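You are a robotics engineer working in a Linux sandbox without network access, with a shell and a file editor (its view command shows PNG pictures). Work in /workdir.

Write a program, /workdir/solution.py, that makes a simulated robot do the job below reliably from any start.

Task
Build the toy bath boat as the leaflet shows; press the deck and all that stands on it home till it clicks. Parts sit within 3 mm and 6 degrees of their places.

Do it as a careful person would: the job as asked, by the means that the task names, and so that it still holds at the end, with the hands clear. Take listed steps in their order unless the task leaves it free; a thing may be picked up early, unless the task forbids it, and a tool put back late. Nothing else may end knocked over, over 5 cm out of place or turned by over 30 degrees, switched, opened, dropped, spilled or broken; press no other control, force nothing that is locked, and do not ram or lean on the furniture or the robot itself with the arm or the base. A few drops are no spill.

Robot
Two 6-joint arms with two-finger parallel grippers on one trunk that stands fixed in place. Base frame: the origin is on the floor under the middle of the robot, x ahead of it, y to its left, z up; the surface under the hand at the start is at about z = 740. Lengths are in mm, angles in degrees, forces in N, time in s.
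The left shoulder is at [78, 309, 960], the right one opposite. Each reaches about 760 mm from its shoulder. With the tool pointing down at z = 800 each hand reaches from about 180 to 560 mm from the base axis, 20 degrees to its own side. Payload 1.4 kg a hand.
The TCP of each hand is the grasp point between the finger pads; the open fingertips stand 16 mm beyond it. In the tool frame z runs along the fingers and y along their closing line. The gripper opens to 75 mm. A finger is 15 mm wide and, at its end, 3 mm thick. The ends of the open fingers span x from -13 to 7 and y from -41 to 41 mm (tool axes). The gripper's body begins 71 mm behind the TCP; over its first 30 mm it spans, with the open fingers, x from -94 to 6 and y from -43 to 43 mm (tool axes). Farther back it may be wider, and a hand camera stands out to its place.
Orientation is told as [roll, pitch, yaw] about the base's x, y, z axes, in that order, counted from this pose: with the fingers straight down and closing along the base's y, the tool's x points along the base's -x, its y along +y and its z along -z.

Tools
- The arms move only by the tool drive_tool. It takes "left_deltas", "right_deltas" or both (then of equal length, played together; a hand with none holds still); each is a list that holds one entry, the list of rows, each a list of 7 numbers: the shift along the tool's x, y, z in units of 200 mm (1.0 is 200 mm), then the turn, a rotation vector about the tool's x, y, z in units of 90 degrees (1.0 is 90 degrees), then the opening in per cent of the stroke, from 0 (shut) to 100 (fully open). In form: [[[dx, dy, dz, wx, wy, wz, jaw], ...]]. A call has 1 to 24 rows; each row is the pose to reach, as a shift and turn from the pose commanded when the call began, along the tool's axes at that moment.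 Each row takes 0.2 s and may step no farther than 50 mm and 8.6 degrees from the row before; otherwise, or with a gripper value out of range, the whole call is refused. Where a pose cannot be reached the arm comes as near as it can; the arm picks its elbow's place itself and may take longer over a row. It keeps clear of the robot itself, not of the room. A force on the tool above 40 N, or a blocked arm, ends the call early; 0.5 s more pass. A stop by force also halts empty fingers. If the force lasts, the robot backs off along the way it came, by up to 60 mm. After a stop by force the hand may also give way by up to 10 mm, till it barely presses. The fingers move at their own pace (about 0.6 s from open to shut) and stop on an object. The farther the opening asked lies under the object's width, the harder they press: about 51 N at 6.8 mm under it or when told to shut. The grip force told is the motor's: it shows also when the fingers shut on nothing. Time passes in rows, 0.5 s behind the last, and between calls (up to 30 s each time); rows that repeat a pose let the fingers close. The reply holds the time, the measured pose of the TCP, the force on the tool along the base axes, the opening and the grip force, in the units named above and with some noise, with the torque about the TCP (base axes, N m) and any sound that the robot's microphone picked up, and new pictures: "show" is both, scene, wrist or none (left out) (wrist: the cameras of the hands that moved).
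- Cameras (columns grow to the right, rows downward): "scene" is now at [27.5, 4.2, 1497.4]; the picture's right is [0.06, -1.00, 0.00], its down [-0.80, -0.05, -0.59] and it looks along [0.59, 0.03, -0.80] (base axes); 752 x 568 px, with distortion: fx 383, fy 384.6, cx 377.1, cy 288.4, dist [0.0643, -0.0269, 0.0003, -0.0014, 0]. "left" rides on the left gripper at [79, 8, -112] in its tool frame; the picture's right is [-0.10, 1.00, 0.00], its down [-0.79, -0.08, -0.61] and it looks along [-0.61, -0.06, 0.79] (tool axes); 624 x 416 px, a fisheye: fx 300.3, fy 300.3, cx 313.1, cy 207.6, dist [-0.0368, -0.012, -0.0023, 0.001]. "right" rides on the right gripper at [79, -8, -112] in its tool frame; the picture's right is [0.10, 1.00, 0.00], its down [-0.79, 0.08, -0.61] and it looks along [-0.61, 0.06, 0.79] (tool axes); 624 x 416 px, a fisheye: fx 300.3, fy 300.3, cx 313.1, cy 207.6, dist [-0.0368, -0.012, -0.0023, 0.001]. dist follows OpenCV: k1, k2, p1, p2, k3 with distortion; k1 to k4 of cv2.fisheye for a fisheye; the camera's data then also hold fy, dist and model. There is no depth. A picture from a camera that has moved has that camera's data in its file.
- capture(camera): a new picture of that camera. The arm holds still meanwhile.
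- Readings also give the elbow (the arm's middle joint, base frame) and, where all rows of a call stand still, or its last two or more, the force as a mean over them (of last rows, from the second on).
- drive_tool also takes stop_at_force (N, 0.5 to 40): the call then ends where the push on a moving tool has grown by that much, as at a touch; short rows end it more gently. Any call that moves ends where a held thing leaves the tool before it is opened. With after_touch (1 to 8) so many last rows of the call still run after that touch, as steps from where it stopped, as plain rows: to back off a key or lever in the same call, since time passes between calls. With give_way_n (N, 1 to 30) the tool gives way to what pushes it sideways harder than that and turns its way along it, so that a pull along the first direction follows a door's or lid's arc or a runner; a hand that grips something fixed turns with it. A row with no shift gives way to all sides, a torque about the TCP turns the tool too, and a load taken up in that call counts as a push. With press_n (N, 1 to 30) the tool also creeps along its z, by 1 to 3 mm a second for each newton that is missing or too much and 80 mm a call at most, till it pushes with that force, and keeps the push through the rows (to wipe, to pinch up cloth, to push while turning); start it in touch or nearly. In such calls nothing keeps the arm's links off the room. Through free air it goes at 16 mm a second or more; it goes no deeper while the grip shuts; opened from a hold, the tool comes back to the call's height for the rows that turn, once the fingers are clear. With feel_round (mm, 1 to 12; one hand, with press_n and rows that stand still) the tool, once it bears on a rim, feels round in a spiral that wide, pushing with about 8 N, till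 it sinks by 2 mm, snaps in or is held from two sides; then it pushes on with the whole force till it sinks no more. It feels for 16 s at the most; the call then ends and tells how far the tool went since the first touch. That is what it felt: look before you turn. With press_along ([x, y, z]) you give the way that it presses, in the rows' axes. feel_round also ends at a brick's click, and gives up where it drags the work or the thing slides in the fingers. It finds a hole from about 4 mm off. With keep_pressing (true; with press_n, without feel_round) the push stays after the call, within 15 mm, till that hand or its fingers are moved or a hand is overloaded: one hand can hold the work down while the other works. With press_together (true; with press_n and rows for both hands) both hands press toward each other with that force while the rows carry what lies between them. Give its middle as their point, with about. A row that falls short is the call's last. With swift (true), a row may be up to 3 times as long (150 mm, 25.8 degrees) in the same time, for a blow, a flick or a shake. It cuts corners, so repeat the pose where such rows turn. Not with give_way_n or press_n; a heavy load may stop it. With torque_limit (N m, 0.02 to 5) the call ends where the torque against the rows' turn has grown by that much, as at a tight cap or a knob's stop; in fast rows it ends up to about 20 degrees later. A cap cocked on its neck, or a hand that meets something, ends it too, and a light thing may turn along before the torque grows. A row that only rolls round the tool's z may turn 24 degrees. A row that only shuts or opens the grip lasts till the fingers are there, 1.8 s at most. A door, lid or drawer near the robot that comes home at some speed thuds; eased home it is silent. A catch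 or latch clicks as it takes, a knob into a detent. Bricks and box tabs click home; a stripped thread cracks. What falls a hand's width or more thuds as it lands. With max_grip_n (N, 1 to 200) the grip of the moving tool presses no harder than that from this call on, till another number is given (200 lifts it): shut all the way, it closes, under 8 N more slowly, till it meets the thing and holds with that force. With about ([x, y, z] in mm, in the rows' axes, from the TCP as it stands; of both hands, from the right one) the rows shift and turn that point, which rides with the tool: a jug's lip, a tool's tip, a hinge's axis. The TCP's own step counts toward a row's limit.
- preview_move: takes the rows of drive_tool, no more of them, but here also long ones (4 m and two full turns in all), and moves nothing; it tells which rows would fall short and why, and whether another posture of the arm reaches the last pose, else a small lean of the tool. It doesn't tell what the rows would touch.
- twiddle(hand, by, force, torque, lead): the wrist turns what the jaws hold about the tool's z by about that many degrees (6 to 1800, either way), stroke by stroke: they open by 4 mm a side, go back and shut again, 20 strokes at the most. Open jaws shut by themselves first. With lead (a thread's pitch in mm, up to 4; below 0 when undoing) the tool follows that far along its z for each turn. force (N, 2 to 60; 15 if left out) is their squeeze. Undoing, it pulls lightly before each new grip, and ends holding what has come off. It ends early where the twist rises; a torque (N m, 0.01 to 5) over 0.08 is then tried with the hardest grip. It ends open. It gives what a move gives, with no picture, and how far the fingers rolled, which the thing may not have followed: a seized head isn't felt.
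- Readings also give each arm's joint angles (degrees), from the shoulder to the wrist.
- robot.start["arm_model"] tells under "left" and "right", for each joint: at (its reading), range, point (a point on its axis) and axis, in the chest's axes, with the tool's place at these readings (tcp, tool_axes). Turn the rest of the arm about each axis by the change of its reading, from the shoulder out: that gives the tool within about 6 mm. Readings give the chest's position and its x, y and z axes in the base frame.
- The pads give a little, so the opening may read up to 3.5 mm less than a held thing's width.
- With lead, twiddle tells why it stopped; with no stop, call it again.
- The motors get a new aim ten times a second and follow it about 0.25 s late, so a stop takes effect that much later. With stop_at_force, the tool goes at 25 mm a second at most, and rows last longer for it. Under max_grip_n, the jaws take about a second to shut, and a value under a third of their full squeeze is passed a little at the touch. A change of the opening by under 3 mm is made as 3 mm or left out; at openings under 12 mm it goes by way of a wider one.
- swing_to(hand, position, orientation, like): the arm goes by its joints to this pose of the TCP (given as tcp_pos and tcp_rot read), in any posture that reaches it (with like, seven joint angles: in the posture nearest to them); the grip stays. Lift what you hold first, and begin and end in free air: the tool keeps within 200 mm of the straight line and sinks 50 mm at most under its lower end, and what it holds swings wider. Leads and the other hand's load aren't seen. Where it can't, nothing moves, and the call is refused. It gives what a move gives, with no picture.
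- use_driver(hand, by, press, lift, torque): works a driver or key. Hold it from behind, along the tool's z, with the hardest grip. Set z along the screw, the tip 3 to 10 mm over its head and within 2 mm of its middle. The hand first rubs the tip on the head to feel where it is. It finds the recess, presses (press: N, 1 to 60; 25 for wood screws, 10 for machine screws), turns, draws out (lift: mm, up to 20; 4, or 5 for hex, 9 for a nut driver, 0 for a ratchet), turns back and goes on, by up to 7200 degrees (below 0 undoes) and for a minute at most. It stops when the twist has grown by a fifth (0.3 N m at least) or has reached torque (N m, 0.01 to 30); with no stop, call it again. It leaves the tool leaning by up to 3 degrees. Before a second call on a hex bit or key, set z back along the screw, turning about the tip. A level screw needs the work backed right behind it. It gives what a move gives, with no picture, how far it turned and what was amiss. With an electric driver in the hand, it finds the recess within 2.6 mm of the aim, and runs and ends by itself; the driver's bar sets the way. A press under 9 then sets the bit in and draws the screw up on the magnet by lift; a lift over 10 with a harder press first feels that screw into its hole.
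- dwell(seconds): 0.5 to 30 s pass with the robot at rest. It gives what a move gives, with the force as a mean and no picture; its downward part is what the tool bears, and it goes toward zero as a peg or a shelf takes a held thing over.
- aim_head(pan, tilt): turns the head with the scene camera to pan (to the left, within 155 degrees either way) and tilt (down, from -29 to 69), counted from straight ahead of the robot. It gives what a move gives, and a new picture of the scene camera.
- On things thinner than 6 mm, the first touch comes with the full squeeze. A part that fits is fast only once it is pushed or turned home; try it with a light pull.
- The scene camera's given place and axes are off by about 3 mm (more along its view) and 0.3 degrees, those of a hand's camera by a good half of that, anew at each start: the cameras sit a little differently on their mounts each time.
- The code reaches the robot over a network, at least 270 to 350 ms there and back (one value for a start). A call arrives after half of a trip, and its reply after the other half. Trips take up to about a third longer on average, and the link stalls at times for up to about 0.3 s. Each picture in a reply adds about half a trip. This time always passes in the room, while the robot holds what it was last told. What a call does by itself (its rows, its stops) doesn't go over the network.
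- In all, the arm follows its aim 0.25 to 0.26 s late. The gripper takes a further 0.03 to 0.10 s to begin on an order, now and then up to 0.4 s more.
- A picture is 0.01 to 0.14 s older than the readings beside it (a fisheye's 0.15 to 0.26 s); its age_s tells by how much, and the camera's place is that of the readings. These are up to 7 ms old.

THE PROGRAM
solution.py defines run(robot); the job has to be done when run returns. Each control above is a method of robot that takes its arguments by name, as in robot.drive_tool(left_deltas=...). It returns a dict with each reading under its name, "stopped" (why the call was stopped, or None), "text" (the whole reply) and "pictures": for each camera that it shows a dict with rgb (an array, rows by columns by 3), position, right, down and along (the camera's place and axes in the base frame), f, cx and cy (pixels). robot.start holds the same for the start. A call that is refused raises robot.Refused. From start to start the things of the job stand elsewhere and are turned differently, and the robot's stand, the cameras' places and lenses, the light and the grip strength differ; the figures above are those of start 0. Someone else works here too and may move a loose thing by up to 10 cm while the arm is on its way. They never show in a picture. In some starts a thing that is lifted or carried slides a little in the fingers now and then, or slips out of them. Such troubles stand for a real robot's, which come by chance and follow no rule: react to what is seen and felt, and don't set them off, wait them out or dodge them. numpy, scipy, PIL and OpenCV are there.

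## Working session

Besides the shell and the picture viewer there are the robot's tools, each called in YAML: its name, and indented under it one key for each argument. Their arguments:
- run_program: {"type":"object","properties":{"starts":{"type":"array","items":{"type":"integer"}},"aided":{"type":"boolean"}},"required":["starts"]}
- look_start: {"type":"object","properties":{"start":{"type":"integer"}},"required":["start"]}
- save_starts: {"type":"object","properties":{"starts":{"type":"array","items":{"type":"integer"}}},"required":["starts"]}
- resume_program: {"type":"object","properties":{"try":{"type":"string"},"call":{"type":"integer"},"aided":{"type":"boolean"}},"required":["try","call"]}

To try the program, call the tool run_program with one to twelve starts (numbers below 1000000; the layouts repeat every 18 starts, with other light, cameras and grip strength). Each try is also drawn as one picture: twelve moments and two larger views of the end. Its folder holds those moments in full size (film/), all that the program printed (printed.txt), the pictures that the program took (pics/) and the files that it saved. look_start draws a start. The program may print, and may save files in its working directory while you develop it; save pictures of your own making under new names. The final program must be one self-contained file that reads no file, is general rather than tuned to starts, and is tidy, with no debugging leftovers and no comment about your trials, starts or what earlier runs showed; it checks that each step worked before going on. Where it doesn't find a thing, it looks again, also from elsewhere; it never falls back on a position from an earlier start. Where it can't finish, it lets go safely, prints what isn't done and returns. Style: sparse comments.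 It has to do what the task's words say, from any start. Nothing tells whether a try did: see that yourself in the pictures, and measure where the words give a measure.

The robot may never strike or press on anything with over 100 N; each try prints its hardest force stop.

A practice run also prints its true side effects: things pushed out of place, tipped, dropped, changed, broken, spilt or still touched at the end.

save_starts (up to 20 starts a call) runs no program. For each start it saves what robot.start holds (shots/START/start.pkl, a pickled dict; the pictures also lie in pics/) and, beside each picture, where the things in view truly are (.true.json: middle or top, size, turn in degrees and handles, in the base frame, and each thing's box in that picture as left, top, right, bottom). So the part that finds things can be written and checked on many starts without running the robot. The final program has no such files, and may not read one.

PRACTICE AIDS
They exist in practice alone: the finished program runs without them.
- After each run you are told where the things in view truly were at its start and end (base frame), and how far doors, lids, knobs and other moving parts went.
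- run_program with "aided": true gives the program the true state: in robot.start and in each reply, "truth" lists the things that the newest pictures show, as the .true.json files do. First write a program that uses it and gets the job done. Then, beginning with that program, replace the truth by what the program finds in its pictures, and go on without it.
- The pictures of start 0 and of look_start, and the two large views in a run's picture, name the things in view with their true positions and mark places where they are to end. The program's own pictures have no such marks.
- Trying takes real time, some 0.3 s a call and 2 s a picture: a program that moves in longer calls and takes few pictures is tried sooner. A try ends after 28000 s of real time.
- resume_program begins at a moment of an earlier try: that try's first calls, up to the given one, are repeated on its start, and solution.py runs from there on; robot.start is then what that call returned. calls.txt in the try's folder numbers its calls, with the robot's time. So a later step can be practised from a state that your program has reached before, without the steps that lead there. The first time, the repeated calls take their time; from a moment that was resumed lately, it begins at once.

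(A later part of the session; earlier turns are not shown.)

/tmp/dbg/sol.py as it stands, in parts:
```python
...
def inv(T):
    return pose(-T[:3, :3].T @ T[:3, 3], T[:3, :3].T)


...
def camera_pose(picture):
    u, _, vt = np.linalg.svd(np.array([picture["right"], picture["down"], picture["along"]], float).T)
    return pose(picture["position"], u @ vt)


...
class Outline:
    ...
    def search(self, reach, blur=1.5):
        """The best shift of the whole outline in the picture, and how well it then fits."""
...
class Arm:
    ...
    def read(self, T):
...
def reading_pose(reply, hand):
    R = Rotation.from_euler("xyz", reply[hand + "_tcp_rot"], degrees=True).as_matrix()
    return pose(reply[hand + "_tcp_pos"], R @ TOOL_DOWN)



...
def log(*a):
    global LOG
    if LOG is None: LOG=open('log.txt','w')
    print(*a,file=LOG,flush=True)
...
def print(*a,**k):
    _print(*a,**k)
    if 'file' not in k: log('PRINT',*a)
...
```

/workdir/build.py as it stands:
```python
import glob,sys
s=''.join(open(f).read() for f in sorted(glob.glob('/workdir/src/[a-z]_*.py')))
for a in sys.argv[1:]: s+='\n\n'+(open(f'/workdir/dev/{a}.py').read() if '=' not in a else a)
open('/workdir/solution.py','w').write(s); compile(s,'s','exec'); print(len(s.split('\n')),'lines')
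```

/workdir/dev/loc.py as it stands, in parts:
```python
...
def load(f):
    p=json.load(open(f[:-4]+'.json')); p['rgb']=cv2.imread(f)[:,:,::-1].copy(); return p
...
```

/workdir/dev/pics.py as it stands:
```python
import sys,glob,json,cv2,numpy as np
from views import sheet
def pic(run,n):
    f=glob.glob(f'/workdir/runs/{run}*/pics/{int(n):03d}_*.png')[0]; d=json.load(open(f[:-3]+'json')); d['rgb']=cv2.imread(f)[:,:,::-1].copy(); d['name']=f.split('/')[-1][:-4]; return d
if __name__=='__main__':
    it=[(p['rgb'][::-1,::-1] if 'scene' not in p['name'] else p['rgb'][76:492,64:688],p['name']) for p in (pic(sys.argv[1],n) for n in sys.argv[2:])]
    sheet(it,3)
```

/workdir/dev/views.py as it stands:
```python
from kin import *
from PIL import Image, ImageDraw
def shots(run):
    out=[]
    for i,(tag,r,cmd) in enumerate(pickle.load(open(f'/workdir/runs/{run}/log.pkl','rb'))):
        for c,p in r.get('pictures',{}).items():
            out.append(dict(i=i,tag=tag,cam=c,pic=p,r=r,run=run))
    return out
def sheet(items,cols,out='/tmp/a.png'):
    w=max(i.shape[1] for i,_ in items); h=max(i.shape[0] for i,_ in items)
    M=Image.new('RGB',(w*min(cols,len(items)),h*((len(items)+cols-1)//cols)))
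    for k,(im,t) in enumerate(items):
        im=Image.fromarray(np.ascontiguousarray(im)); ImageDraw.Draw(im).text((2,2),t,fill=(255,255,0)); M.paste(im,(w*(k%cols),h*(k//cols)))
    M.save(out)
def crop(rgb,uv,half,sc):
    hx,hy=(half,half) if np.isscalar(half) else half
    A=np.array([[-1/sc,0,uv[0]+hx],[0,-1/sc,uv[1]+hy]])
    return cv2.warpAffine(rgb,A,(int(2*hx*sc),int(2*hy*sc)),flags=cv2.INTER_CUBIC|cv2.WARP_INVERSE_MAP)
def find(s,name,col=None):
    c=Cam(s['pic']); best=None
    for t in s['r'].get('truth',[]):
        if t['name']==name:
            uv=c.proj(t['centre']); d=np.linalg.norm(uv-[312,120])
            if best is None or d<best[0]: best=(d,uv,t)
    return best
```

View /tmp/a.png

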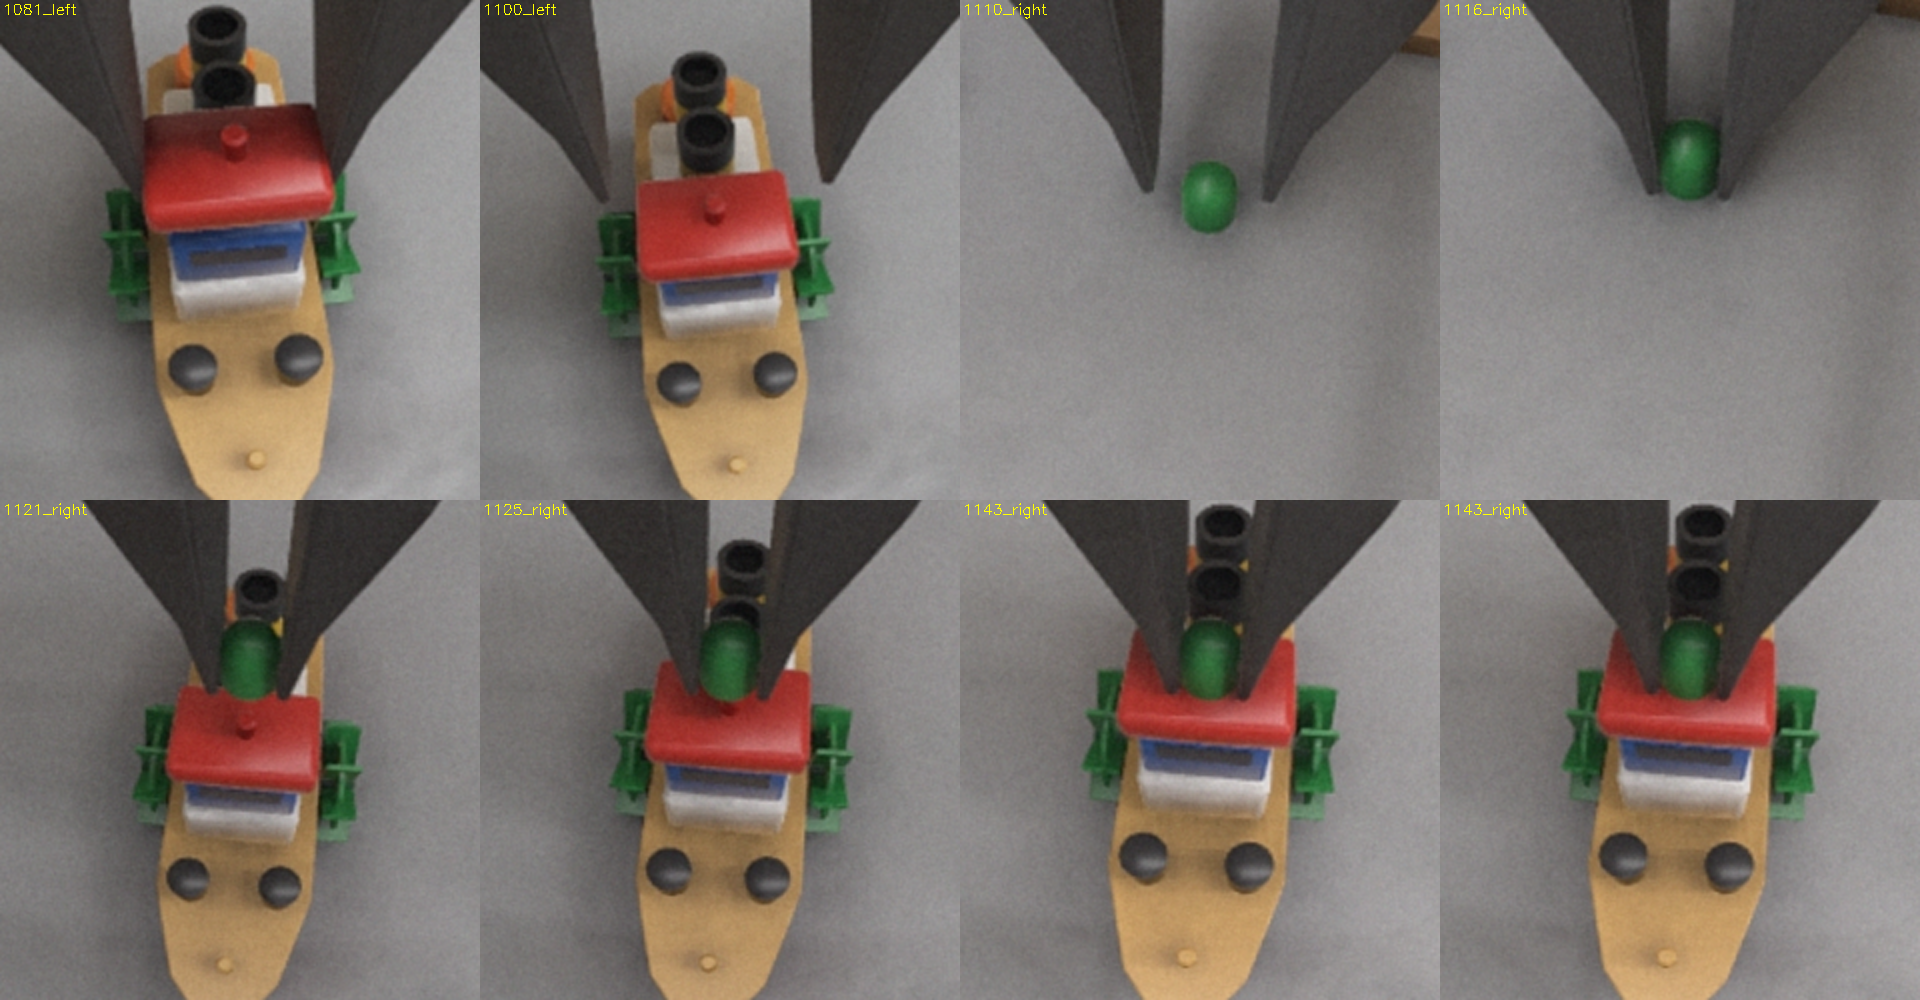

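```bash
cd /workdir; cat > solution.py <<'E'
def show(r):
    print(r["time_s"], r["right_tcp_pos"], r["right_tcp_rot"], "F", r["right_ft_force"], "w", r["right_grip_width"], [l for l in r.get("text", "").splitlines() if l.startswith("heard")])
def truth(robot):
    r = robot.capture(camera="right")
    print("   ", [(t["name"].split()[-1], t["centre"], t["tilt"]) for t in r.get("truth", []) if t["name"].split()[-1] in ("beacon", "roof", "hull")])
def run(robot):
    show(robot.start); truth(robot)
    for k in range(12):
        r = robot.drive_tool(right_deltas=[[[0, 0, 4 / 200, 0, 0, 0, 0]] * 2], show="none"); show(r); truth(robot)
        if "heard" in r["text"] or r["stopped"]:
            break
E
```

```text
(no output)
```

resume_program:
  try: "035_start90003"
  call: 1083
  aided: true

```text
start 90003: the program ran to its end; ended at 1901 s after 9 calls; force stops 0; side effects: boat roof is still touched; boat beacon is still touched; picture: runs/036_start90003/film.png
truly, at the start (base frame, mm): red boat hull middle [353.0, 207.0, 760.0], turned -160.0 degrees; steel ballast block middle [507.0, 556.0, 749.0], turned 69.0 degrees; green paddle axle middle [508.0, 414.0, 765.0], turned -129.0 degrees; orange life ring middle [680.0, 62.0, 744.0], turned 81.0 degrees; orange life ring middle [425.0, 493.0, 744.0], turned 93.0 degrees; beige boat deck middle [515.0, 73.0, 757.0], turned -96.0 degrees; black bollard middle [566.0, 228.0, 748.0], turned 45.0 degrees; black bollard middle [439.0, 308.0, 748.0], turned 149.0 degrees; white cabin middle [405.0, -8.0, 758.0], turned -80.0 degrees; blue wheelhouse middle [503.0, -111.0, 753.0], turned 85.0 degrees; red roof middle [624.0, 195.0, 749.0], turned 91.0 degrees; green beacon middle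 [581.0, -264.0, 749.0], turned -166.0 degrees; white mast middle [608.0, -76.0, 795.0], turned -81.0 degrees; blue pennant middle [470.0, -245.0, 744.0], turned -74.0 degrees; yellow smokestack middle [758.0, 71.0, 749.0], turned 42.0 degrees; yellow smokestack middle [425.0, -124.0, 749.0], turned 16.0 degrees
truly, at the end (base frame, mm): red boat hull middle [334.0, -7.0, 760.0], turned 177.0 degrees; steel ballast block middle [307.0, -6.0, 753.0], turned -4.0 degrees; green paddle axle middle [348.0, -9.0, 769.0], turned 176.0 degrees; orange life ring middle [414.0, -12.0, 800.0], turned -161.0 degrees; beige boat deck middle [334.0, -7.0, 790.0], turned 177.0 degrees; black bollard middle [294.0, 11.0, 794.0], turned -55.0 degrees; black bollard middle [292.0, -21.0, 794.0], turned -121.0 degrees; white cabin middle [352.0, -8.0, 804.0], turned 177.0 degrees; blue wheelhouse middle [328.0, -7.0, 830.0], turned 176.0 degrees; red roof middle [328.0, -7.0, 850.0], turned -3.0 degrees; green beacon middle [328.0, -7.0, 860.0], turned 88.0 degrees; white mast middle [608.0, -76.0, 795.0], turned -81.0 degrees; blue pennant middle [470.0, -245.0, 744.0], turned -74.0 degrees; yellow smokestack middle [356.0, -9.0, 834.0], turned -26.0 degrees; yellow smokestack middle [380.0, -10.0, 834.0], turned -166.0 degrees; peg board middle [614.0, -116.0, 750.0], turned -81.0 degrees
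1893.5 [325.5, -2.4, 871.5] [1.7, 1.7, -5.1] F [2.3, 1.0, 5.4] w 14.1 []
    [('hull', [334.0, -8.0, 760.0], 0), ('roof', [328.0, -7.0, 850.0], 0), ('beacon', [328.0, -7.0, 861.0], 1)]
1895.2 [325.7, -2.7, 871.1] [2.0, 1.6, -5.1] F [-2.1, -2.8, 4.9] w 14.1 []
    [('hull', [334.0, -7.0, 760.0], 0), ('roof', [328.0, -7.0, 850.0], 0), ('beacon', [328.0, -7.0, 861.0], 1)]
1897.0 [325.6, -2.3, 870.8] [2.1, 1.5, -5.1] F [1.4, -0.4, 8.5] w 14.1 []
    [('hull', [334.0, -7.0, 760.0], 0), ('roof', [328.0, -7.0, 850.0], 0), ('beacon', [328.0, -6.0, 861.0], 1)]
1898.7 [325.3, -2.0, 870.6] [2.2, 1.5, -5.1] F [0.9, 0.1, 10.2] w 14.1 []
    [('hull', [334.0, -7.0, 760.0], 0), ('roof', [328.0, -7.0, 850.0], 0), ('beacon', [328.0, -6.0, 861.0], 1)]
1900.4 [325.2, -2.9, 869.6] [2.4, 1.4, -5.1] F [2.4, 1.1, 11.4] w 14.1 ['heard: snap']
    [('hull', [334.0, -7.0, 760.0], 0), ('roof', [328.0, -7.0, 850.0], 0), ('beacon', [328.0, -7.0, 860.0], 1)]
```

```bash
cd /workdir; cat > solution.py <<'E'
def run(robot):
    print(robot.start["text"])
    r = robot.capture(camera="right")
    print("   ", [(t["name"].split()[-1], t["centre"], t["tilt"]) for t in r.get("truth", []) if t["name"].split()[-1] in ("beacon", "roof", "hull")])
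E
cd dev; python - <<'E'
import sys; sys.path.insert(0,'/tmp/dbg')
from sol import *
import sol,pickle; P=sol._print
from pics import pic
st=pickle.load(open('/workdir/shots/3/start.pkl','rb'))
import json
c0=json.load(open('/workdir/runs/035_start90003/pics/000_right.json'))
P(c0.keys())
for n in (1116,1121,1125,1143):
    T=camera_pose(pic('035_start90003',n)); P(n,T[:3,3], (T@inv(inv(reading_pose(st,'right'))@camera_pose(st['pictures']['right'])))[:3,3])
E
```

```text
dict_keys(['position', 'right', 'down', 'along', 'f', 'cx', 'cy', 'fy', 'dist', 'model', 'age_s'])
1116 [ 600.1 -344.2  866.5] [ 577.63 -265.84  755.91]
1121 [ 249.9   -8.6 1014.8] [326.31  -4.34 900.7 ]
1125 [249.3  -8.3 999.6] [326.07  -3.14 885.78]
1143 [ 251.3   -8.7 1010.7] [325.44  -5.53 895.08]
```

resume_program:
  try: "035_start90003"
  call: 1085
  aided: true

```text
start 90003: the program ran to its end; ended at 1897 s after 1 calls; force stops 0; side effects: boat roof is still touched; boat beacon is still touched; picture: runs/037_start90003/film.png
truly, at the start (base frame, mm): red boat hull middle [353.0, 207.0, 760.0], turned -160.0 degrees; steel ballast block middle [507.0, 556.0, 749.0], turned 69.0 degrees; green paddle axle middle [508.0, 414.0, 765.0], turned -129.0 degrees; orange life ring middle [680.0, 62.0, 744.0], turned 81.0 degrees; orange life ring middle [425.0, 493.0, 744.0], turned 93.0 degrees; beige boat deck middle [515.0, 73.0, 757.0], turned -96.0 degrees; black bollard middle [566.0, 228.0, 748.0], turned 45.0 degrees; black bollard middle [439.0, 308.0, 748.0], turned 149.0 degrees; white cabin middle [405.0, -8.0, 758.0], turned -80.0 degrees; blue wheelhouse middle [503.0, -111.0, 753.0], turned 85.0 degrees; red roof middle [624.0, 195.0, 749.0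], turned 91.0 degrees; green beacon middle [581.0, -264.0, 749.0], turned -166.0 degrees; white mast middle [608.0, -76.0, 795.0], turned -81.0 degrees; blue pennant middle [470.0, -245.0, 744.0], turned -74.0 degrees; yellow smokestack middle [758.0, 71.0, 749.0], turned 42.0 degrees; yellow smokestack middle [425.0, -124.0, 749.0], turned 16.0 degrees
truly, at the end (base frame, mm): red boat hull middle [334.0, -8.0, 760.0], turned 177.0 degrees; green paddle axle middle [348.0, -9.0, 769.0], turned 176.0 degrees; beige boat deck middle [334.0, -8.0, 790.0], turned 177.0 degrees; black bollard middle [294.0, 11.0, 794.0], turned -55.0 degrees; black bollard middle [292.0, -21.0, 794.0], turned -121.0 degrees; white cabin middle [352.0, -9.0, 804.0], turned 177.0 degrees; blue wheelhouse middle [328.0, -7.0, 830.0], turned 176.0 degrees; red roof middle [328.0, -7.0, 850.0], turned -3.0 degrees; green beacon middle [328.0, -7.0, 860.0], turned 88.0 degrees; blue pennant middle [470.0, -245.0, 744.0], turned -74.0 degrees; yellow smokestack middle [356.0, -9.0, 834.0], turned -26.0 degrees; yellow smokestack middle [380.0, -10.0, 834.0], turned -166.0 degrees; peg board middle [614.0, -116.0, 750.0], turned -81.0 degrees
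time_s: 1896.6
left_tcp_pos: [206.7, 507.5, 985.8]
left_tcp_rot: [1.8, 1.3, 59.3]
left_ft_force: [-0.1, 0.2, -0.4]
left_moment: [0.05, 0.01, 0.03]
left_grip_width: 52.2
left_grip_force: 0.0
left_joint angles: [-54.5, 6.9, 0.0, 96.2, 78.3, 91.6, 4.8]
left_elbow: [90.0, 342.0, 1222.0]
right_tcp_pos: [326.7, -4.5, 869.2]
right_tcp_rot: [1.3, 1.5, -5.1]
right_ft_force: [0.0, -0.2, 10.8]
right_moment: [0.05, -0.04, 0.0]
right_grip_width: 14.1
right_grip_force: 53.4
right_joint angles: [42.5, 37.7, 0.0, 80.0, 62.3, 88.0, 47.5]
right_elbow: [194.1, -178.0, 1169.1]
right joints allow a turn about the tool's z of: [70.0, -170.0]
chest position: [-0.1, -0.1, 960.2]
chest axes: [[1.0, 0.0, 0.0001], [0.0, 1.0, 0.0], [-0.0001, 0.0, 1.0]]
head pan, tilt: [0.1, 56.1]
heard: snap
    [('hull', [334.0, -8.0, 760.0], 0), ('roof', [328.0, -7.0, 850.0], 0), ('beacon', [328.0, -7.0, 860.0], 1)]
```

resume_program:
  try: "035_start90003"
  call: 1086
  aided: true

```text
start 90003: the program ran to its end; ended at 1899 s after 1 calls; force stops 0; side effects: boat roof is still touched; boat beacon is still touched; picture: runs/038_start90003/film.png
truly, at the start (base frame, mm): red boat hull middle [353.0, 207.0, 760.0], turned -160.0 degrees; steel ballast block middle [507.0, 556.0, 749.0], turned 69.0 degrees; green paddle axle middle [508.0, 414.0, 765.0], turned -129.0 degrees; orange life ring middle [680.0, 62.0, 744.0], turned 81.0 degrees; orange life ring middle [425.0, 493.0, 744.0], turned 93.0 degrees; beige boat deck middle [515.0, 73.0, 757.0], turned -96.0 degrees; black bollard middle [566.0, 228.0, 748.0], turned 45.0 degrees; black bollard middle [439.0, 308.0, 748.0], turned 149.0 degrees; white cabin middle [405.0, -8.0, 758.0], turned -80.0 degrees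; blue wheelhouse middle [503.0, -111.0, 753.0], turned 85.0 degrees; red roof middle [624.0, 195.0, 749.0], turned 91.0 degrees; green beacon middle [581.0, -264.0, 749.0], turned -166.0 degrees; white mast middle [608.0, -76.0, 795.0], turned -81.0 degrees; blue pennant middle [470.0, -245.0, 744.0], turned -74.0 degrees; yellow smokestack middle [758.0, 71.0, 749.0], turned 42.0 degrees; yellow smokestack middle [425.0, -124.0, 749.0], turned 16.0 degrees
truly, at the end (base frame, mm): red boat hull middle [334.0, -8.0, 760.0], turned 177.0 degrees; green paddle axle middle [348.0, -9.0, 769.0], turned 176.0 degrees; beige boat deck middle [334.0, -8.0, 790.0], turned 177.0 degrees; black bollard middle [294.0, 11.0, 794.0], turned -55.0 degrees; black bollard middle [292.0, -21.0, 794.0], turned -121.0 degrees; white cabin middle [352.0, -9.0, 804.0], turned 177.0 degrees; blue wheelhouse middle [328.0, -7.0, 830.0], turned 176.0 degrees; red roof middle [328.0, -7.0, 850.0], turned -3.0 degrees; green beacon middle [328.0, -7.0, 861.0], turned 89.0 degrees; blue pennant middle [470.0, -245.0, 744.0], turned -74.0 degrees; yellow smokestack middle [356.0, -9.0, 834.0], turned -26.0 degrees; yellow smokestack middle [380.0, -10.0, 834.0], turned -166.0 degrees; peg board middle [614.0, -116.0, 750.0], turned -81.0 degrees
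time_s: 1898.7
left_tcp_pos: [206.7, 507.5, 985.8]
left_tcp_rot: [1.8, 1.3, 59.3]
left_ft_force: [-0.1, 0.2, -0.4]
left_moment: [0.05, 0.01, 0.03]
left_grip_width: 52.2
left_grip_force: 0.0
left_joint angles: [-54.5, 6.9, 0.0, 96.2, 78.4, 91.6, 4.8]
left_elbow: [90.0, 342.0, 1222.0]
right_tcp_pos: [325.9, -4.3, 870.8]
right_tcp_rot: [1.5, 1.8, -5.0]
right_ft_force: [-3.0, -3.4, 0.1]
right_moment: [0.11, -0.01, 0.01]
right_grip_width: 14.1
right_grip_force: 53.4
right_joint angles: [42.4, 37.6, 0.0, 79.8, 62.7, 87.7, 47.5]
right_elbow: [194.1, -178.0, 1169.1]
right joints allow a turn about the tool's z of: [70.0, -170.0]
chest position: [0.0, -0.1, 960.2]
chest axes: [[1.0, 0.0, 0.0], [0.0, 1.0, 0.0], [0.0, 0.0, 1.0]]
head pan, tilt: [0.1, 56.1]
heard: pop
    [('hull', [334.0, -8.0, 760.0], 0), ('roof', [328.0, -7.0, 850.0], 0), ('beacon', [328.0, -7.0, 861.0], 1)]
```

```bash
cd /workdir; python build.py; grep -c "heard: snap" runs/0{16,18,20,22}_*/log.txt | awk -F: '{s+=$2} END {print "snaps",s}'; grep -n "heard" runs/0{13,14,15,16,17,18,19,20,21,22,23,25,26,28,29,30,31,32}_*/log.txt 2>/dev/null | grep -v "heard: snap'" | cut -c1-220 | head -40
```

```text
2109 lines
snaps 407
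runs/018_start7/log.txt:929:   !! call 940 None ['heard: snap, pop']
runs/020_start40/log.txt:384:   !! call 729 stopped in row 10 (right hand): the held thing left the tool; the commanded pose is now the measured one ['heard: thud', 'stopped in row 10 (right hand): the held thing left th
runs/022_start61/log.txt:486:   !! call 948 None ['heard: snap, pop']
```

```bash
cd /workdir; cat > dev/t57.py <<'E'
import glob,re
for f in sorted(glob.glob('/workdir/runs/0*/log.txt')):
    if int(f.split('/')[-2][:3])<18: continue
    s=open(f).read()
    for m in re.finditer(r'FIT (.*?)\n(.*?)(?=DONE|PICK|\Z)',s,re.S):
        body=m.group(2); n=len(re.findall(r'press \d+ 1\.0',body))
        if n>1 or 'pop' in body:
            tries=[]
            for t in re.split(r'press \d+ 1\.0.*\n',body)[:-1]:
                ls=[l for l in t.splitlines() if l.startswith(('  press','  lower'))]
                l=ls[-1]; at=re.search(r'at\[(.*?)\]',l).group(1).split()
                tries.append((l.split()[2] if 'press' in l else '-')+':z'+at[2]+('S' if 'snap' in t else '')+('P' if 'pop' in t else ''))
            print(f.split('/')[-2],m.group(1),tries,re.findall(r'PRINT (.{0,50})',body))
E
python dev/t57.py
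```

```text
018_start12 deck ['12:z6.1', '12:z-0.2S'] []
018_start13 ballast ['8:z3.5', '8:z-2.2'] []
018_start5 ballast ['8:z5.3', '8:z-0.3'] []
018_start5 cabin ['12:z7.9', '18:z-2.S'] []
018_start6 roof ['35:z-7.5', '18:z-6.3S'] []
018_start7 roof ['30:z-6.6SP'] []
020_start38 ballast ['8:z5.3', '8:z-0.4'] []
020_start44 ballast ['8:z5.', '8:z-0.6'] []
020_start44 starboard bollard ['12:z7.3', '12:z-0.6S'] []
022_start55 fore stack ['12:z4.9', '24:z-4.5S'] []
022_start61 roof ['24:z-4.7SP'] []
022_start63 wheelhouse ['12:z6.1', '18:z-2.4S'] []
022_start69 cabin ['12:z5.9', '24:z-2.5S'] []
022_start70 ballast ['8:z4.6', '8:z-1.5'] []
031_start214 deck ['-:z12.5', '30:z7.4'] ['Setback: the hull is not where it was']
031_start214 port bollard ['-:z16.6', '-:z16.8', '-:z16.4'] ['Setback: the bollard is not where it was']
031_start214 port bollard ['-:z16.1', '-:z16.3', '-:z16.', '-:z15.9', '-:z15.9', '-:z16.2', '-:z16.'] ['Setback: the port bollard does not go home']
031_start214 port bollard ['-:z15.3', '-:z15.5', '-:z15.5', '-:z15.8', '-:z16.3', '-:z16.2', '-:z15.8'] ['Setback: the port bollard does not go home', 'Setback: the bollard is not where it seemed']
031_start214 port bollard ['-:z15.7', '-:z16.', '-:z15.8', '-:z15.7', '-:z16.5', '-:z16.3', '-:z15.8'] ['Setback: the port bollard does not go home', 'Not fitted: port bollard, starboard bollard, lower']
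031_start221 deck ['24:z-2.2S', '30:z-4.'] []
031_start221 port bollard ['6:z-0.5S', '30:z-3.9'] []
031_start222 deck ['-:z12.5', '30:z5.'] ['Setback: the hull is not where it was']
031_start222 port bollard ['-:z-0.7S', '30:z-5.1'] []
032_start214 deck ['-:z12.7', '30:z5.9'] ['Setback: the hull is not where it was']
032_start214 port bollard ['12:z-0.8S', '30:z-4.3'] []
032_start222 deck ['24:z-2.3S', '30:z-3.4'] []
032_start222 port bollard ['12:z-1.1S', '30:z-3.2'] []
```

```bash
cd /workdir; sed -n 476,494p runs/022_start61/log.txt | cut -c1-200; echo; sed -n 920,938p runs/018_start7/log.txt | cut -c1-200; echo; grep -n "FIT roof" -A34 runs/018_start6/log.txt | cut -c1-190; grep -n "heard" runs/022_start61/solution.py
```

```text
  width 43.4
FIT roof
  look 930 hand roof*=0.8  held [ 0.5  0.   0.5 -0.   0.6 -0.1] sd[0.2 0.1 0.3 0.4 0.5 0.4] true-est [-1.   1.8 -1.1] tilt 1 yaw -178.0/1
  settle 933 miss 0.9
  look 934 hand roof*=0.8  held [ 0.6  0.   0.5 -0.   0.8 -0.1] sd[0.2 0.1 0.3 0.4 0.5 0.3] true-est [-1.2  2.5 -0.6] tilt 1 yaw -178.0/1
  settle 936 miss 0.4
  lower 944 left 1.7 F[1.9 1.8 5.1] lead[-1.1 -2.1 -9.7] at[-0.7  0.2  0.1 -0.   0.  -0.4]
  press 945 6 F[ 0.  -0.5  5.6] lead[ -1.9  -6.6 -15. ] at[-0.5  0.3 -0.5  0.2 -0.  -0.4]
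  press 946 12 F[ 2.   0.4 11.7] lead[ -4.1 -13.6 -29.9] at[-0.1  0.5 -1.3  0.3 -0.1 -0.3]
  press 947 18 F[ 1.9  1.1 17.8] lead[ -6.8 -21.2 -44.3] at[ 0.5  0.6 -2.5  0.5 -0.2 -0.1]
   !! call 948 None ['heard: snap, pop']
  press 948 24 F[-0.6 -1.  22.5] lead[ -9.9 -28.9 -57.6] at[ 0.8  0.4 -4.7  0.5 -0.2  0. ]
   !! call 949 None ['heard: snap']
  press 949 1.0 F[-2.1 -2.7  3.4] lead[-1.  -2.1 -6.2] at[ 0.  -0.7 -1.2  0.1 -0.3  0. ]
  look 952 hand  
DONE roof support 0.9327208441085971  true-est [-0.8  2.7 -1.3] tilt 0 yaw -179.0/-179 hull  true-est [-0.3  2.4 -1. ] tilt 0 yaw -178.0/-179
STEP beacon call 952 t 1504.8
  look 955 scene hull=0.8 boll=0.3 boll=0.4 stac=0.4 
INSPECT beacon call 955 [ 438.4 -537.2  748.8]

MOVED stack by 24 call 922 to [343.  -4. 834.] tilt 0
MOVED stack by 24 call 922 to [367.  -4. 834.] tilt 0
  look 922 hand hull=1.0 roof*=0.9  held [ 0.9 -0.1  2.7 -0.   2.8 -0. ] sd[0.3 0.1 0.5 0.5 0.9 0.4] true-est [-2.  -1.8 -2.9] tilt 4 yaw -180.0/0
  settle 926 miss 0.3
  lower 935 left 3.6 F[-2.  -1.8  4.7] lead[  0.3   0.6 -11.6] at[ 0.5 -0.1  2.  -0.1  0.1 -0.1]
  press 936 6 F[-0.5 -0.9  5.8] lead[ -3.5  -6.2 -14.6] at[ 0.1  1.   1.6 -0.   0.1  0. ]
  press 937 12 F[ 0.8  0.8 11.8] lead[ -6.7 -14.  -27.7] at[ 0.2  2.  -0.   0.1  0.   0. ]
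  press 938 18 F[-1.4 -0.4 17.6] lead[-10.4 -22.2 -42. ] at[ 0.3  2.7 -1.2  0.1 -0.1  0.2]
  press 939 24 F[-0.6  1.1 22.8] lead[-14.5 -31.  -55.4] at[ 0.4  2.8 -2.2  0.2 -0.1  0.2]
   !! call 940 None ['heard: snap, pop']
  press 940 30 F[-0.6  0.8 27.1] lead[-17.6 -38.7 -64.7] at[ 2.2  4.4 -6.6  0.6 -0.5  0.4]
   !! call 941 None ['heard: snap']
  press 941 1.0 F[2.7 1.8 4.9] lead[-2.6 -3.7 -9.1] at[-0.1  1.4 -0.2 -0.5  0.2  0.5]
MOVED bollard by 32 call 944 to [280. -20. 794.] tilt 0
MOVED bollard by 32 call 944 to [280.  12. 794.] tilt 0
MOVED stack by 24 call 944 to [343.  -4. 834.] tilt 0
MOVED stack by 24 call 944 to [367.  -4. 834.] tilt 0
  look 944 hand  
DONE roof support 0.8967000873578808  true-est [-2.5 -1.1 -1.5] tilt 0 yaw -179.0/-180 hull  true-est [-3.  -1.2 -0.8] tilt 0 yaw 180.0/179

886:FIT roof
887-MOVED ring by 9 call 980 to [407.  -3. 791.] tilt 0
888-MOVED ring by 9 call 980 to [406.  -3. 800.] tilt 0
889-MOVED bollard by 32 call 980 to [286.  16. 794.] tilt 0
890-MOVED bollard by 32 call 980 to [285. -16. 794.] tilt 0
891-MOVED stack by 24 call 980 to [372.  -2. 834.] tilt 0
892-MOVED stack by 24 call 980 to [348.  -2. 834.] tilt 0
893-  look 980 hand cabi=0.4 roof*=0.7  held [-0.9  0.1  1.1 -0.1  0.4  0.4] sd[0.2 0.1 0.4 0.4 0.5 0.4] true-est [ 1.3  1.1 -0.9] tilt 1 yaw -2.0/-2
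894-  settle 983 miss 0.8
895-MOVED ring by 9 call 984 to [407.  -3. 791.] tilt 0
896-MOVED ring by 9 call 984 to [406.  -3. 800.] tilt 0
897-MOVED bollard by 32 call 984 to [286.  16. 794.] tilt 0
898-MOVED bollard by 32 call 984 to [285. -16. 794.] tilt 0
899-MOVED stack by 24 call 984 to [372.  -2. 834.] tilt 0
900-MOVED stack by 24 call 984 to [348.  -2. 834.] tilt 0
901-  look 984 hand hull=0.9 roof*=0.7  held [-0.8  0.   1.1 -0.1  0.5  0.6] sd[0.2 0.1 0.3 0.4 0.5 0.4] true-est [ 1.2  1.6 -0.9] tilt 1 yaw -2.0/-2
902-  settle 986 miss 0.5
903-  lower 993 left 5.0 F[ 0.8 -0.3  6.4] lead[ -1.1   0.4 -10.8] at[-0.6  0.4  3.3  0.2  0.1  0.3]
904-  press 994 6 F[ 1.1 -0.5  6.2] lead[ -2.2   7.6 -15.6] at[-0.1 -0.   3.   0.1  0.1  0.2]
905-  press 995 12 F[-0.1  0.  11.4] lead[ -5.7  15.8 -30.2] at[ 0.1 -0.5  2.1  0.  -0.   0.4]
906-  press 996 18 F[ 0.8 -2.6 18.2] lead[ -9.1  25.  -44.6] at[ 0.4 -0.7  0.8 -0.  -0.1  0.3]
907-  press 997 24 F[ 0.5  0.  23.3] lead[-11.1  33.9 -57.7] at[ 2.5 -1.1 -1.4 -0.2 -0.3  0.1]
908-  press 998 30 F[-0.2  0.9 28.2] lead[-15.7  42.9 -68.9] at[ 3.7 -1.7 -5.4 -0.6 -0.7  0. ]
909-  press 999 35 F[ 0.4  0.1 33.4] lead[-18.7  50.3 -81.4] at[ 4.4 -2.  -7.5 -0.7 -0.9 -0.2]
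910-   !! call 1000 stopped in row 4 (left hand): the arm was blocked; the commanded pose is now the measured one ['stops so far: 1', 'stopped in row 4 (left hand): the arm was blocked; the 
911-   !! call 1001 None ['stops so far: 1']
912-  press 1001 1.0 F[-1.5  1.6  4.5] lead[-2.   0.7 -1.1] at[ 3.8  1.2  3.2  0.5 -0.8 -0.2]
913-   !! call 1002 None ['stops so far: 1']
914-   !! call 1003 None ['stops so far: 1']
915-MOVED ring by 9 call 1004 to [406.  -3. 791.] tilt 0
916-MOVED ring by 9 call 1004 to [406.  -3. 800.] tilt 0
917-MOVED bollard by 32 call 1004 to [286.  16. 794.] tilt 0
918-MOVED bollard by 32 call 1004 to [285. -16. 794.] tilt 0
919-MOVED stack by 24 call 1004 to [372.  -2. 834.] tilt 0
920-MOVED stack by 24 call 1004 to [348.  -2. 834.] tilt 0
1232:        heard = "".join(line for line in reply.get("text", "").splitlines() if line.startswith("heard"))
1233:        self.snaps, self.pops = self.snaps + heard.count("snap") + heard.count("click"), self.pops + heard.count("pop")
```

```bash
cd /workdir; ls; wc -l src/*.py; cat src/j_job.py
```

```text
build.py
dev
pics
runs
shots
solution.py
src
start0
   160 src/a_geometry.py
   216 src/b_shapes.py
   308 src/c_vision.py
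   150 src/d_arm.py
   155 src/e_parts.py
   217 src/f_find.py
   246 src/g_rig.py
   239 src/h_plan.py
   116 src/i_scout.py
   301 src/j_job.py
  2108 total


# ---------------------------------------------------------------- the job

SITES = [(334, y) for y in (0, 50, -50, 100, -100, 150, -150, 200, -200)]
BERTH = np.array([(x, y) for x in range(-115, 116, 10) for y in range(-45, 46, 15)], float)
# How freely a fitted part lies in its place.
PLAY = collections.defaultdict(lambda: spread(0.25, 0.25, 0.3, 0.3, 0.3, 0.5), {
    "ballast": spread(0.7, 0.7, 0.3, 0.3, 0.3, 2), "axle": spread(0.8, 1.5, 0.3, 0.3, 8, 1.5), "ring": spread(0.6, 0.6, 0.3, 0.5, 0.5, 1),
    "mast": spread(0.25, 0.25, 0.3, 0.5, 0.5, 0.5), "pennant": spread(0.25, 0.25, 0.3, 0.5, 0.5, 4)})
# Tries at fitting a part: how far off its place it is set, and the hardest press.
TRIES = ((0, 0, 35), (0, 0, 35), (0, 1.2, 39), (0, -1.2, 39), (1.2, 0, 39), (-1.2, 0, 39))
# The heights over their places at which the paddle wheels pass the hull's rim, and the deck passes between them.
NARROWS = {"axle": 38.0, "deck": 16.0}
# By how many mm the arm seems lower than it is for each newton that it presses with.
GIVE = 0.15


class Job:
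    def __init__(self, robot):
        self.rig = Rig(robot)
        self.planner = Planner(self.rig)
        self.scout = Scout(self.rig, self.planner)
        self.fitted, self.site, self.shaken = {}, None, False

    def seat(self, name):
        return self.fitted[STEPS[name].on].T @ pose(STEPS[name].place)

    def berth(self):
        """The strip of table that the boat and the fingers beside it need."""
        return apply(self.rig.hull.T if self.fitted else self.site, np.c_[BERTH, np.zeros(len(BERTH))])[:, :2]

    def prepare(self):
        """Finds the table's sides, the parts and, from how each hand's camera sees them, the errors of the arms."""
        rig = self.rig
        for arm in rig.arms:
            rig.calibrate_mount(arm)
        rig.note(rig.robot.aim_head(pan=0, tilt=56))
        view = self.scout.overview()
        self.planner.sides = table_side(view, 1), table_side(view, -1)
        for arm in rig.arms:
            rig.look(arm)
            rig.travel(arm, pose((330, 250 * arm.side, 930), TOOL_DOWN))
            rig.look(arm)

    def sight(self, arm, part):
        """Checks that a part is where expected; each alarm about it lowers what it takes to believe so."""
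        self.rig.look(arm)
        if self.rig.belied(part, SEEN / (1 + part.alarms / 3)):
            part.alarms += 1
            if part.state == "loose":
                part.frame.loosen(on_table(8, 4))
            raise Setback(f"the {part.kind} is not where it was")

    def approach(self, arm, T, tolerance, **how):
        if self.rig.settle(arm, T, tolerance, **how) > 9 or self.rig.leaning:
            raise Setback(f"something is in the {arm.name} hand's way")

    def pick(self, part, move):
        rig, arm, g = self.rig, move.arm, move.grasp
        grazing = g.pad in CORNERS

        def tool(height):
            return shifted(part.T @ g.T, UP * height)

        arm.jaw = max(move.opening, 50)
        rig.travel(arm, tool(HOVER))
        part.frame.loosen(on_table(1.0, 1.5))
        self.sight(arm, part)
        arm.jaw = move.opening
        rig.glide(arm, tool(18))
        self.approach(arm, tool(18), 1.5, tries=2)
        part.frame.loosen(on_table(0.7, 1.0))
        self.sight(arm, part)
        part.fumbled.append(tool(0))
        rig.glide(arm, tool(4 if grazing else 1.5), 6)
        self.approach(arm, tool(3 if grazing else 0), 0.8, height=0.8)
        if grazing:
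            rig.lower(arm, tool(-1.5))
        before = part.T
        rig.set_jaws(arm, 0.0, GENTLE if grazing else FIRM)
        if not -5 < arm.width - g.hold.width < 2:
            rig.set_jaws(arm, move.opening)
            raise Setback(f"the jaws missed the {part.kind}")
        part.fumbled.clear()
        inside, round_hold = inv(g.T), g.hold.axis is None
        A, play = lever(inside[:3, 3] - g.pad), spread(2, 0.3, 2, 0.7, 2.5, 0.7)
        play[3:, 3:] += np.outer(inside[:3, 2], inside[:3, 2]) * np.radians(8 * round_hold) ** 2
        part.frame.reset(inside, A @ play @ A.T, arm.hand)
        part.state, part.grasp, part.origin, arm.load = "held", g, apply(before, part.shape.middle), part
        rig.belief.tie(part.frame, before, spread(2.5, 2.5, 0.3, 0.6, 0.6, 3 if round_hold else 6))
        rig.match(rig.view(arm))
        rig.lift(arm)

    def put(self, part, move, wary=True):
        rig, arm = self.rig, move.arm

        def tool(height):
            return shifted(move.goal, UP * height) @ inv(part.frame.T)

        rig.travel(arm, tool(25))
        rig.look(arm)
        rig.glide(arm, tool(4), 6)
        rig.settle(arm, tool(2.5), 1.5, part.shape.radius, tries=4)
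        rig.lower(arm, tool(-2))
        if wary and (arm.hand.T - tool(0))[2, 3] > 5:
            raise Setback(f"something is in the way under the {part.kind}")
        rig.set_jaws(arm, move.release)
        arm.load = None
        part.lay(resting(part.shape, part.shape.toppled(part.T[:3, :3]), part.middle), 1.5, 3)
        rig.lift(arm)
        rig.look(arm)

    def carry(self, part, move):
        self.pick(part, move)
        self.put(part, move)

    def drag(self, part, arm, T, stroke):
        rig, touch = self.rig, inv(part.T) @ T
        arm.jaw = OPEN
        rig.travel(arm, shifted(T, UP * HOVER))
        self.sight(arm, part)
        rig.glide(arm, shifted(part.T @ touch, UP * 8), 6)
        rig.settle(arm, shifted(part.T @ touch, UP * 5), 1.5, 60, tries=4)
        rig.lower(arm, shifted(part.T @ touch, -UP * 3))
        start, lead = arm.hand.T, np.r_[0, 0, arm.aim[2, 3] - arm.reading[2, 3] - 3]
        rig.drive(arm, [shifted(arm.as_read(step), lead) for step in [start] + between(start, shifted(start, stroke), 3, 5)])
        rig.lift(arm)
        part.state = "lost"
        self.scout.overview()
        if part.state == "lost":
            raise Setback(f"the {part.kind} is out of sight")

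    def stage(self, part, seat):
        """Brings a part a step nearer to standing upright within easy reach."""
        planner, berth = self.planner, self.berth()
        part.tried.append(part.T)
        move = planner.staging(part, seat, berth)
        if move:
            return self.carry(part, move)
        inward = min(((arm.foot - part.middle)[:2] for arm in self.rig.arms), key=np.linalg.norm)
        pull = np.linalg.norm(inward) > 480 and planner.pull(part)
        if pull:
            return self.drag(part, *pull)
        lane = part.middle[:2] + np.linspace((0, 0), unit(inward) * max(0, np.linalg.norm(inward) - 480), 20)
        gaps = {other: distance_from(lane, other) - part.shape.radius for other in planner.others(part)
                if other.state == "loose" and other not in (self.rig.board, *self.fitted.values())}
        for other in sorted((other for other in gaps if gaps[other] < 100), key=gaps.get)[:3]:
            self.scout.inspect(other)
            move = planner.staging(other, seat, np.r_[berth, part.middle[:2] + BERTH, lane])
            if move:
                return self.carry(other, move)
        raise Setback(f"there is no way to take the {part.kind}")

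    def moor(self):
        """Sets the hull down where both arms can work on it, bow toward the robot."""
        rig = self.rig
        self.scout.inspect(self.scout.find("ballast")[0])
        hull = self.scout.find("hull")[0]
        for site in SITES:
            self.site = pose((*site, TABLE), rot("z", 180))
            if rig.board.state == "lost" or distance_from(self.berth(), rig.board) > 45:
                break
        for part in self.planner.others(hull):
            for _ in range(3):
                if part is not rig.board and part.state == "loose" and distance_from(self.berth(), part) < 20:
                    self.scout.inspect(part)
                    self.stage(part, self.site @ pose((0, 0, 60)))
        for _ in range(8):
            self.scout.inspect(hull)
            if hull.upright and np.linalg.norm(apply(hull.T - self.site, hull.shape.extremes), axis=1).max() < 15:
                self.fitted["hull"] = hull
                return
            move = self.planner.transfer(hull, self.site[None], np.zeros(1))
            if move and hull.origin is None:
                move = cheaper(move, self.planner.staging(hull, self.site, self.berth()[:0]))
            if move:
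                self.carry(hull, move)
            else:
                self.stage(hull, self.site)
        raise Setback("the hull does not get to its place")

    def push_home(self, arm, step, height, hardest):
        """Presses harder and harder; tells whether the part went home."""
        rig, snaps, pops = self.rig, self.rig.snaps, self.rig.pops
        with contextlib.suppress(Setback):
            rig.lower(arm, shifted(arm.hand.T, -UP * (height() + 1.5)))
            for force in (6, 12, 18, 24, 30, hardest) if step.clicks else (4, 8):
                above = height() + GIVE * abs(arm.force[2])
                if rig.snaps > snaps or above > (step.entry + 4 if force <= 12 else max(4.0, step.entry - 2.5)):
                    break
                rig.press(arm, force)
        down = height() + GIVE * abs(arm.force[2]) < 2.5
        with contextlib.suppress(Setback):
            rig.press(arm, 1.0)
        return rig.snaps - snaps > rig.pops - pops if step.clicks else down

    def fit(self, name, part, move):
        rig, arm, step = self.rig, move.arm, STEPS[name]
        alike = inv(self.seat(name)) @ move.goal

        def tool(height, x=0.0, y=0.0):
            return self.seat(name) @ pose((x, y, height)) @ alike @ inv(part.frame.T)

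        def height():
            return (inv(self.seat(name)) @ part.T)[2, 3]

        # The deck hides the hull from the hand that carries it, except from the side.
        asides, top = (55, -55) if name == "deck" else (0,), NARROWS.get(name, step.entry)
        rig.travel(arm, tool(top + 24, 0, asides[0]))
        for x, y, hardest in TRIES:
            rig.hull.frame.loosen(on_table(1.0, 0.7))
            for aside in asides:
                rig.glide(arm, tool(top + 24, 0, aside))
                self.sight(arm, rig.hull)
            rig.glide(arm, tool(top + 20))
            rig.glide(arm, tool(top + 5), 6)
            rig.settle(arm, tool(top + 4), 1.0, tries=3)
            self.sight(arm, part)
            if name in NARROWS:
                wheels = self.fitted["axle"].frame.T[1, 3] if name == "deck" else 0.0
                rig.settle(arm, tool(top + 2.5, 0, wheels + y), 0.7, 45)
                rig.lower(arm, tool(step.entry + 3.5, 0, wheels / 2 + y))
                self.sight(arm, part)
            if height() < step.entry + 6 or name not in NARROWS:
                rig.settle(arm, tool(step.entry + 2.5, x, y), 0.5, max(25, part.shape.radius / 2), 1.0, 10)
                if self.push_home(arm, step, height, hardest):
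                    break
            rig.lift(arm, top + 24 - height())
        else:
            raise Setback(f"the {name} does not go home")
        rig.set_jaws(arm, move.release)
        arm.load = None
        part.frame.reset(pose(step.place), PLAY[part.kind], self.fitted[step.on].frame)
        part.state, self.fitted[name] = "fitted", part
        rig.hull.frame.loosen(on_table(1.5, 1.0))
        rig.lift(arm)
        rig.look(arm)
        if self.scout.misses(part):
            self.fitted.pop(name).lose()
            raise Setback(f"the {name} has not stayed in its place")

    def add(self, name):
        """Takes a step of the leaflet."""
        if name in self.fitted:
            return
        parts = self.scout.find(STEPS[name].kind)
        if self.rig.hull.state == "lost":
            self.scout.find("hull")
        part = min(parts, key=lambda part: np.linalg.norm(part.middle - self.rig.hull.middle))
        for _ in range(8):
            self.scout.inspect(part)
            move = part.upright and self.planner.fitting(part, self.seat(name))
            if move:
                self.pick(part, move)
                return self.fit(name, part, move)
            self.stage(part, self.seat(name))
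        raise Setback(f"the {name} does not come to stand within reach")

    def free_hands(self):
        """Sets down what a hand still holds and takes both hands off the work."""
        rig = self.rig
        for arm in rig.arms:
            part = arm.load
            if part and arm.width < part.grasp.hold.width - 4.5:
                part.lose()
                arm.load = None
            if not arm.parked:
                rig.lift(arm, 25)
            if arm.load:
                R = part.shape.toppled(part.T[:3, :3])
                _, release, goal = self.planner.put_down(arm, part, part.grasp, *self.planner.places(part, R, self.berth()))
                if not release:
                    release, goal = part.grasp.hold.width + 7, resting(part.shape, R, part.origin)
                self.put(part, Move(arm, part.grasp, release, release, goal), wary=False)
            rig.park(arm)

    def attempt(self, action, *arguments):
        """Tries a few times; after any trouble the hands are freed first."""
        for _ in range(6):
            try:
                if self.shaken:
                    self.free_hands()
                self.shaken = False
                action(*arguments)
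                return True
            except Exception as trouble:
                print(f"{type(trouble).__name__}: {trouble}")
                self.shaken = True
        return False


def run(robot):
    job = Job(robot)
    if job.attempt(job.prepare) and job.attempt(job.moor):
        for name in STEPS:
            if not job.attempt(job.add, name):
                break
    job.attempt(job.free_hands)
    missing = [name for name in STEPS if name not in job.fitted]
    print("Not fitted: " + ", ".join(missing) if missing else "The boat is built.")
```

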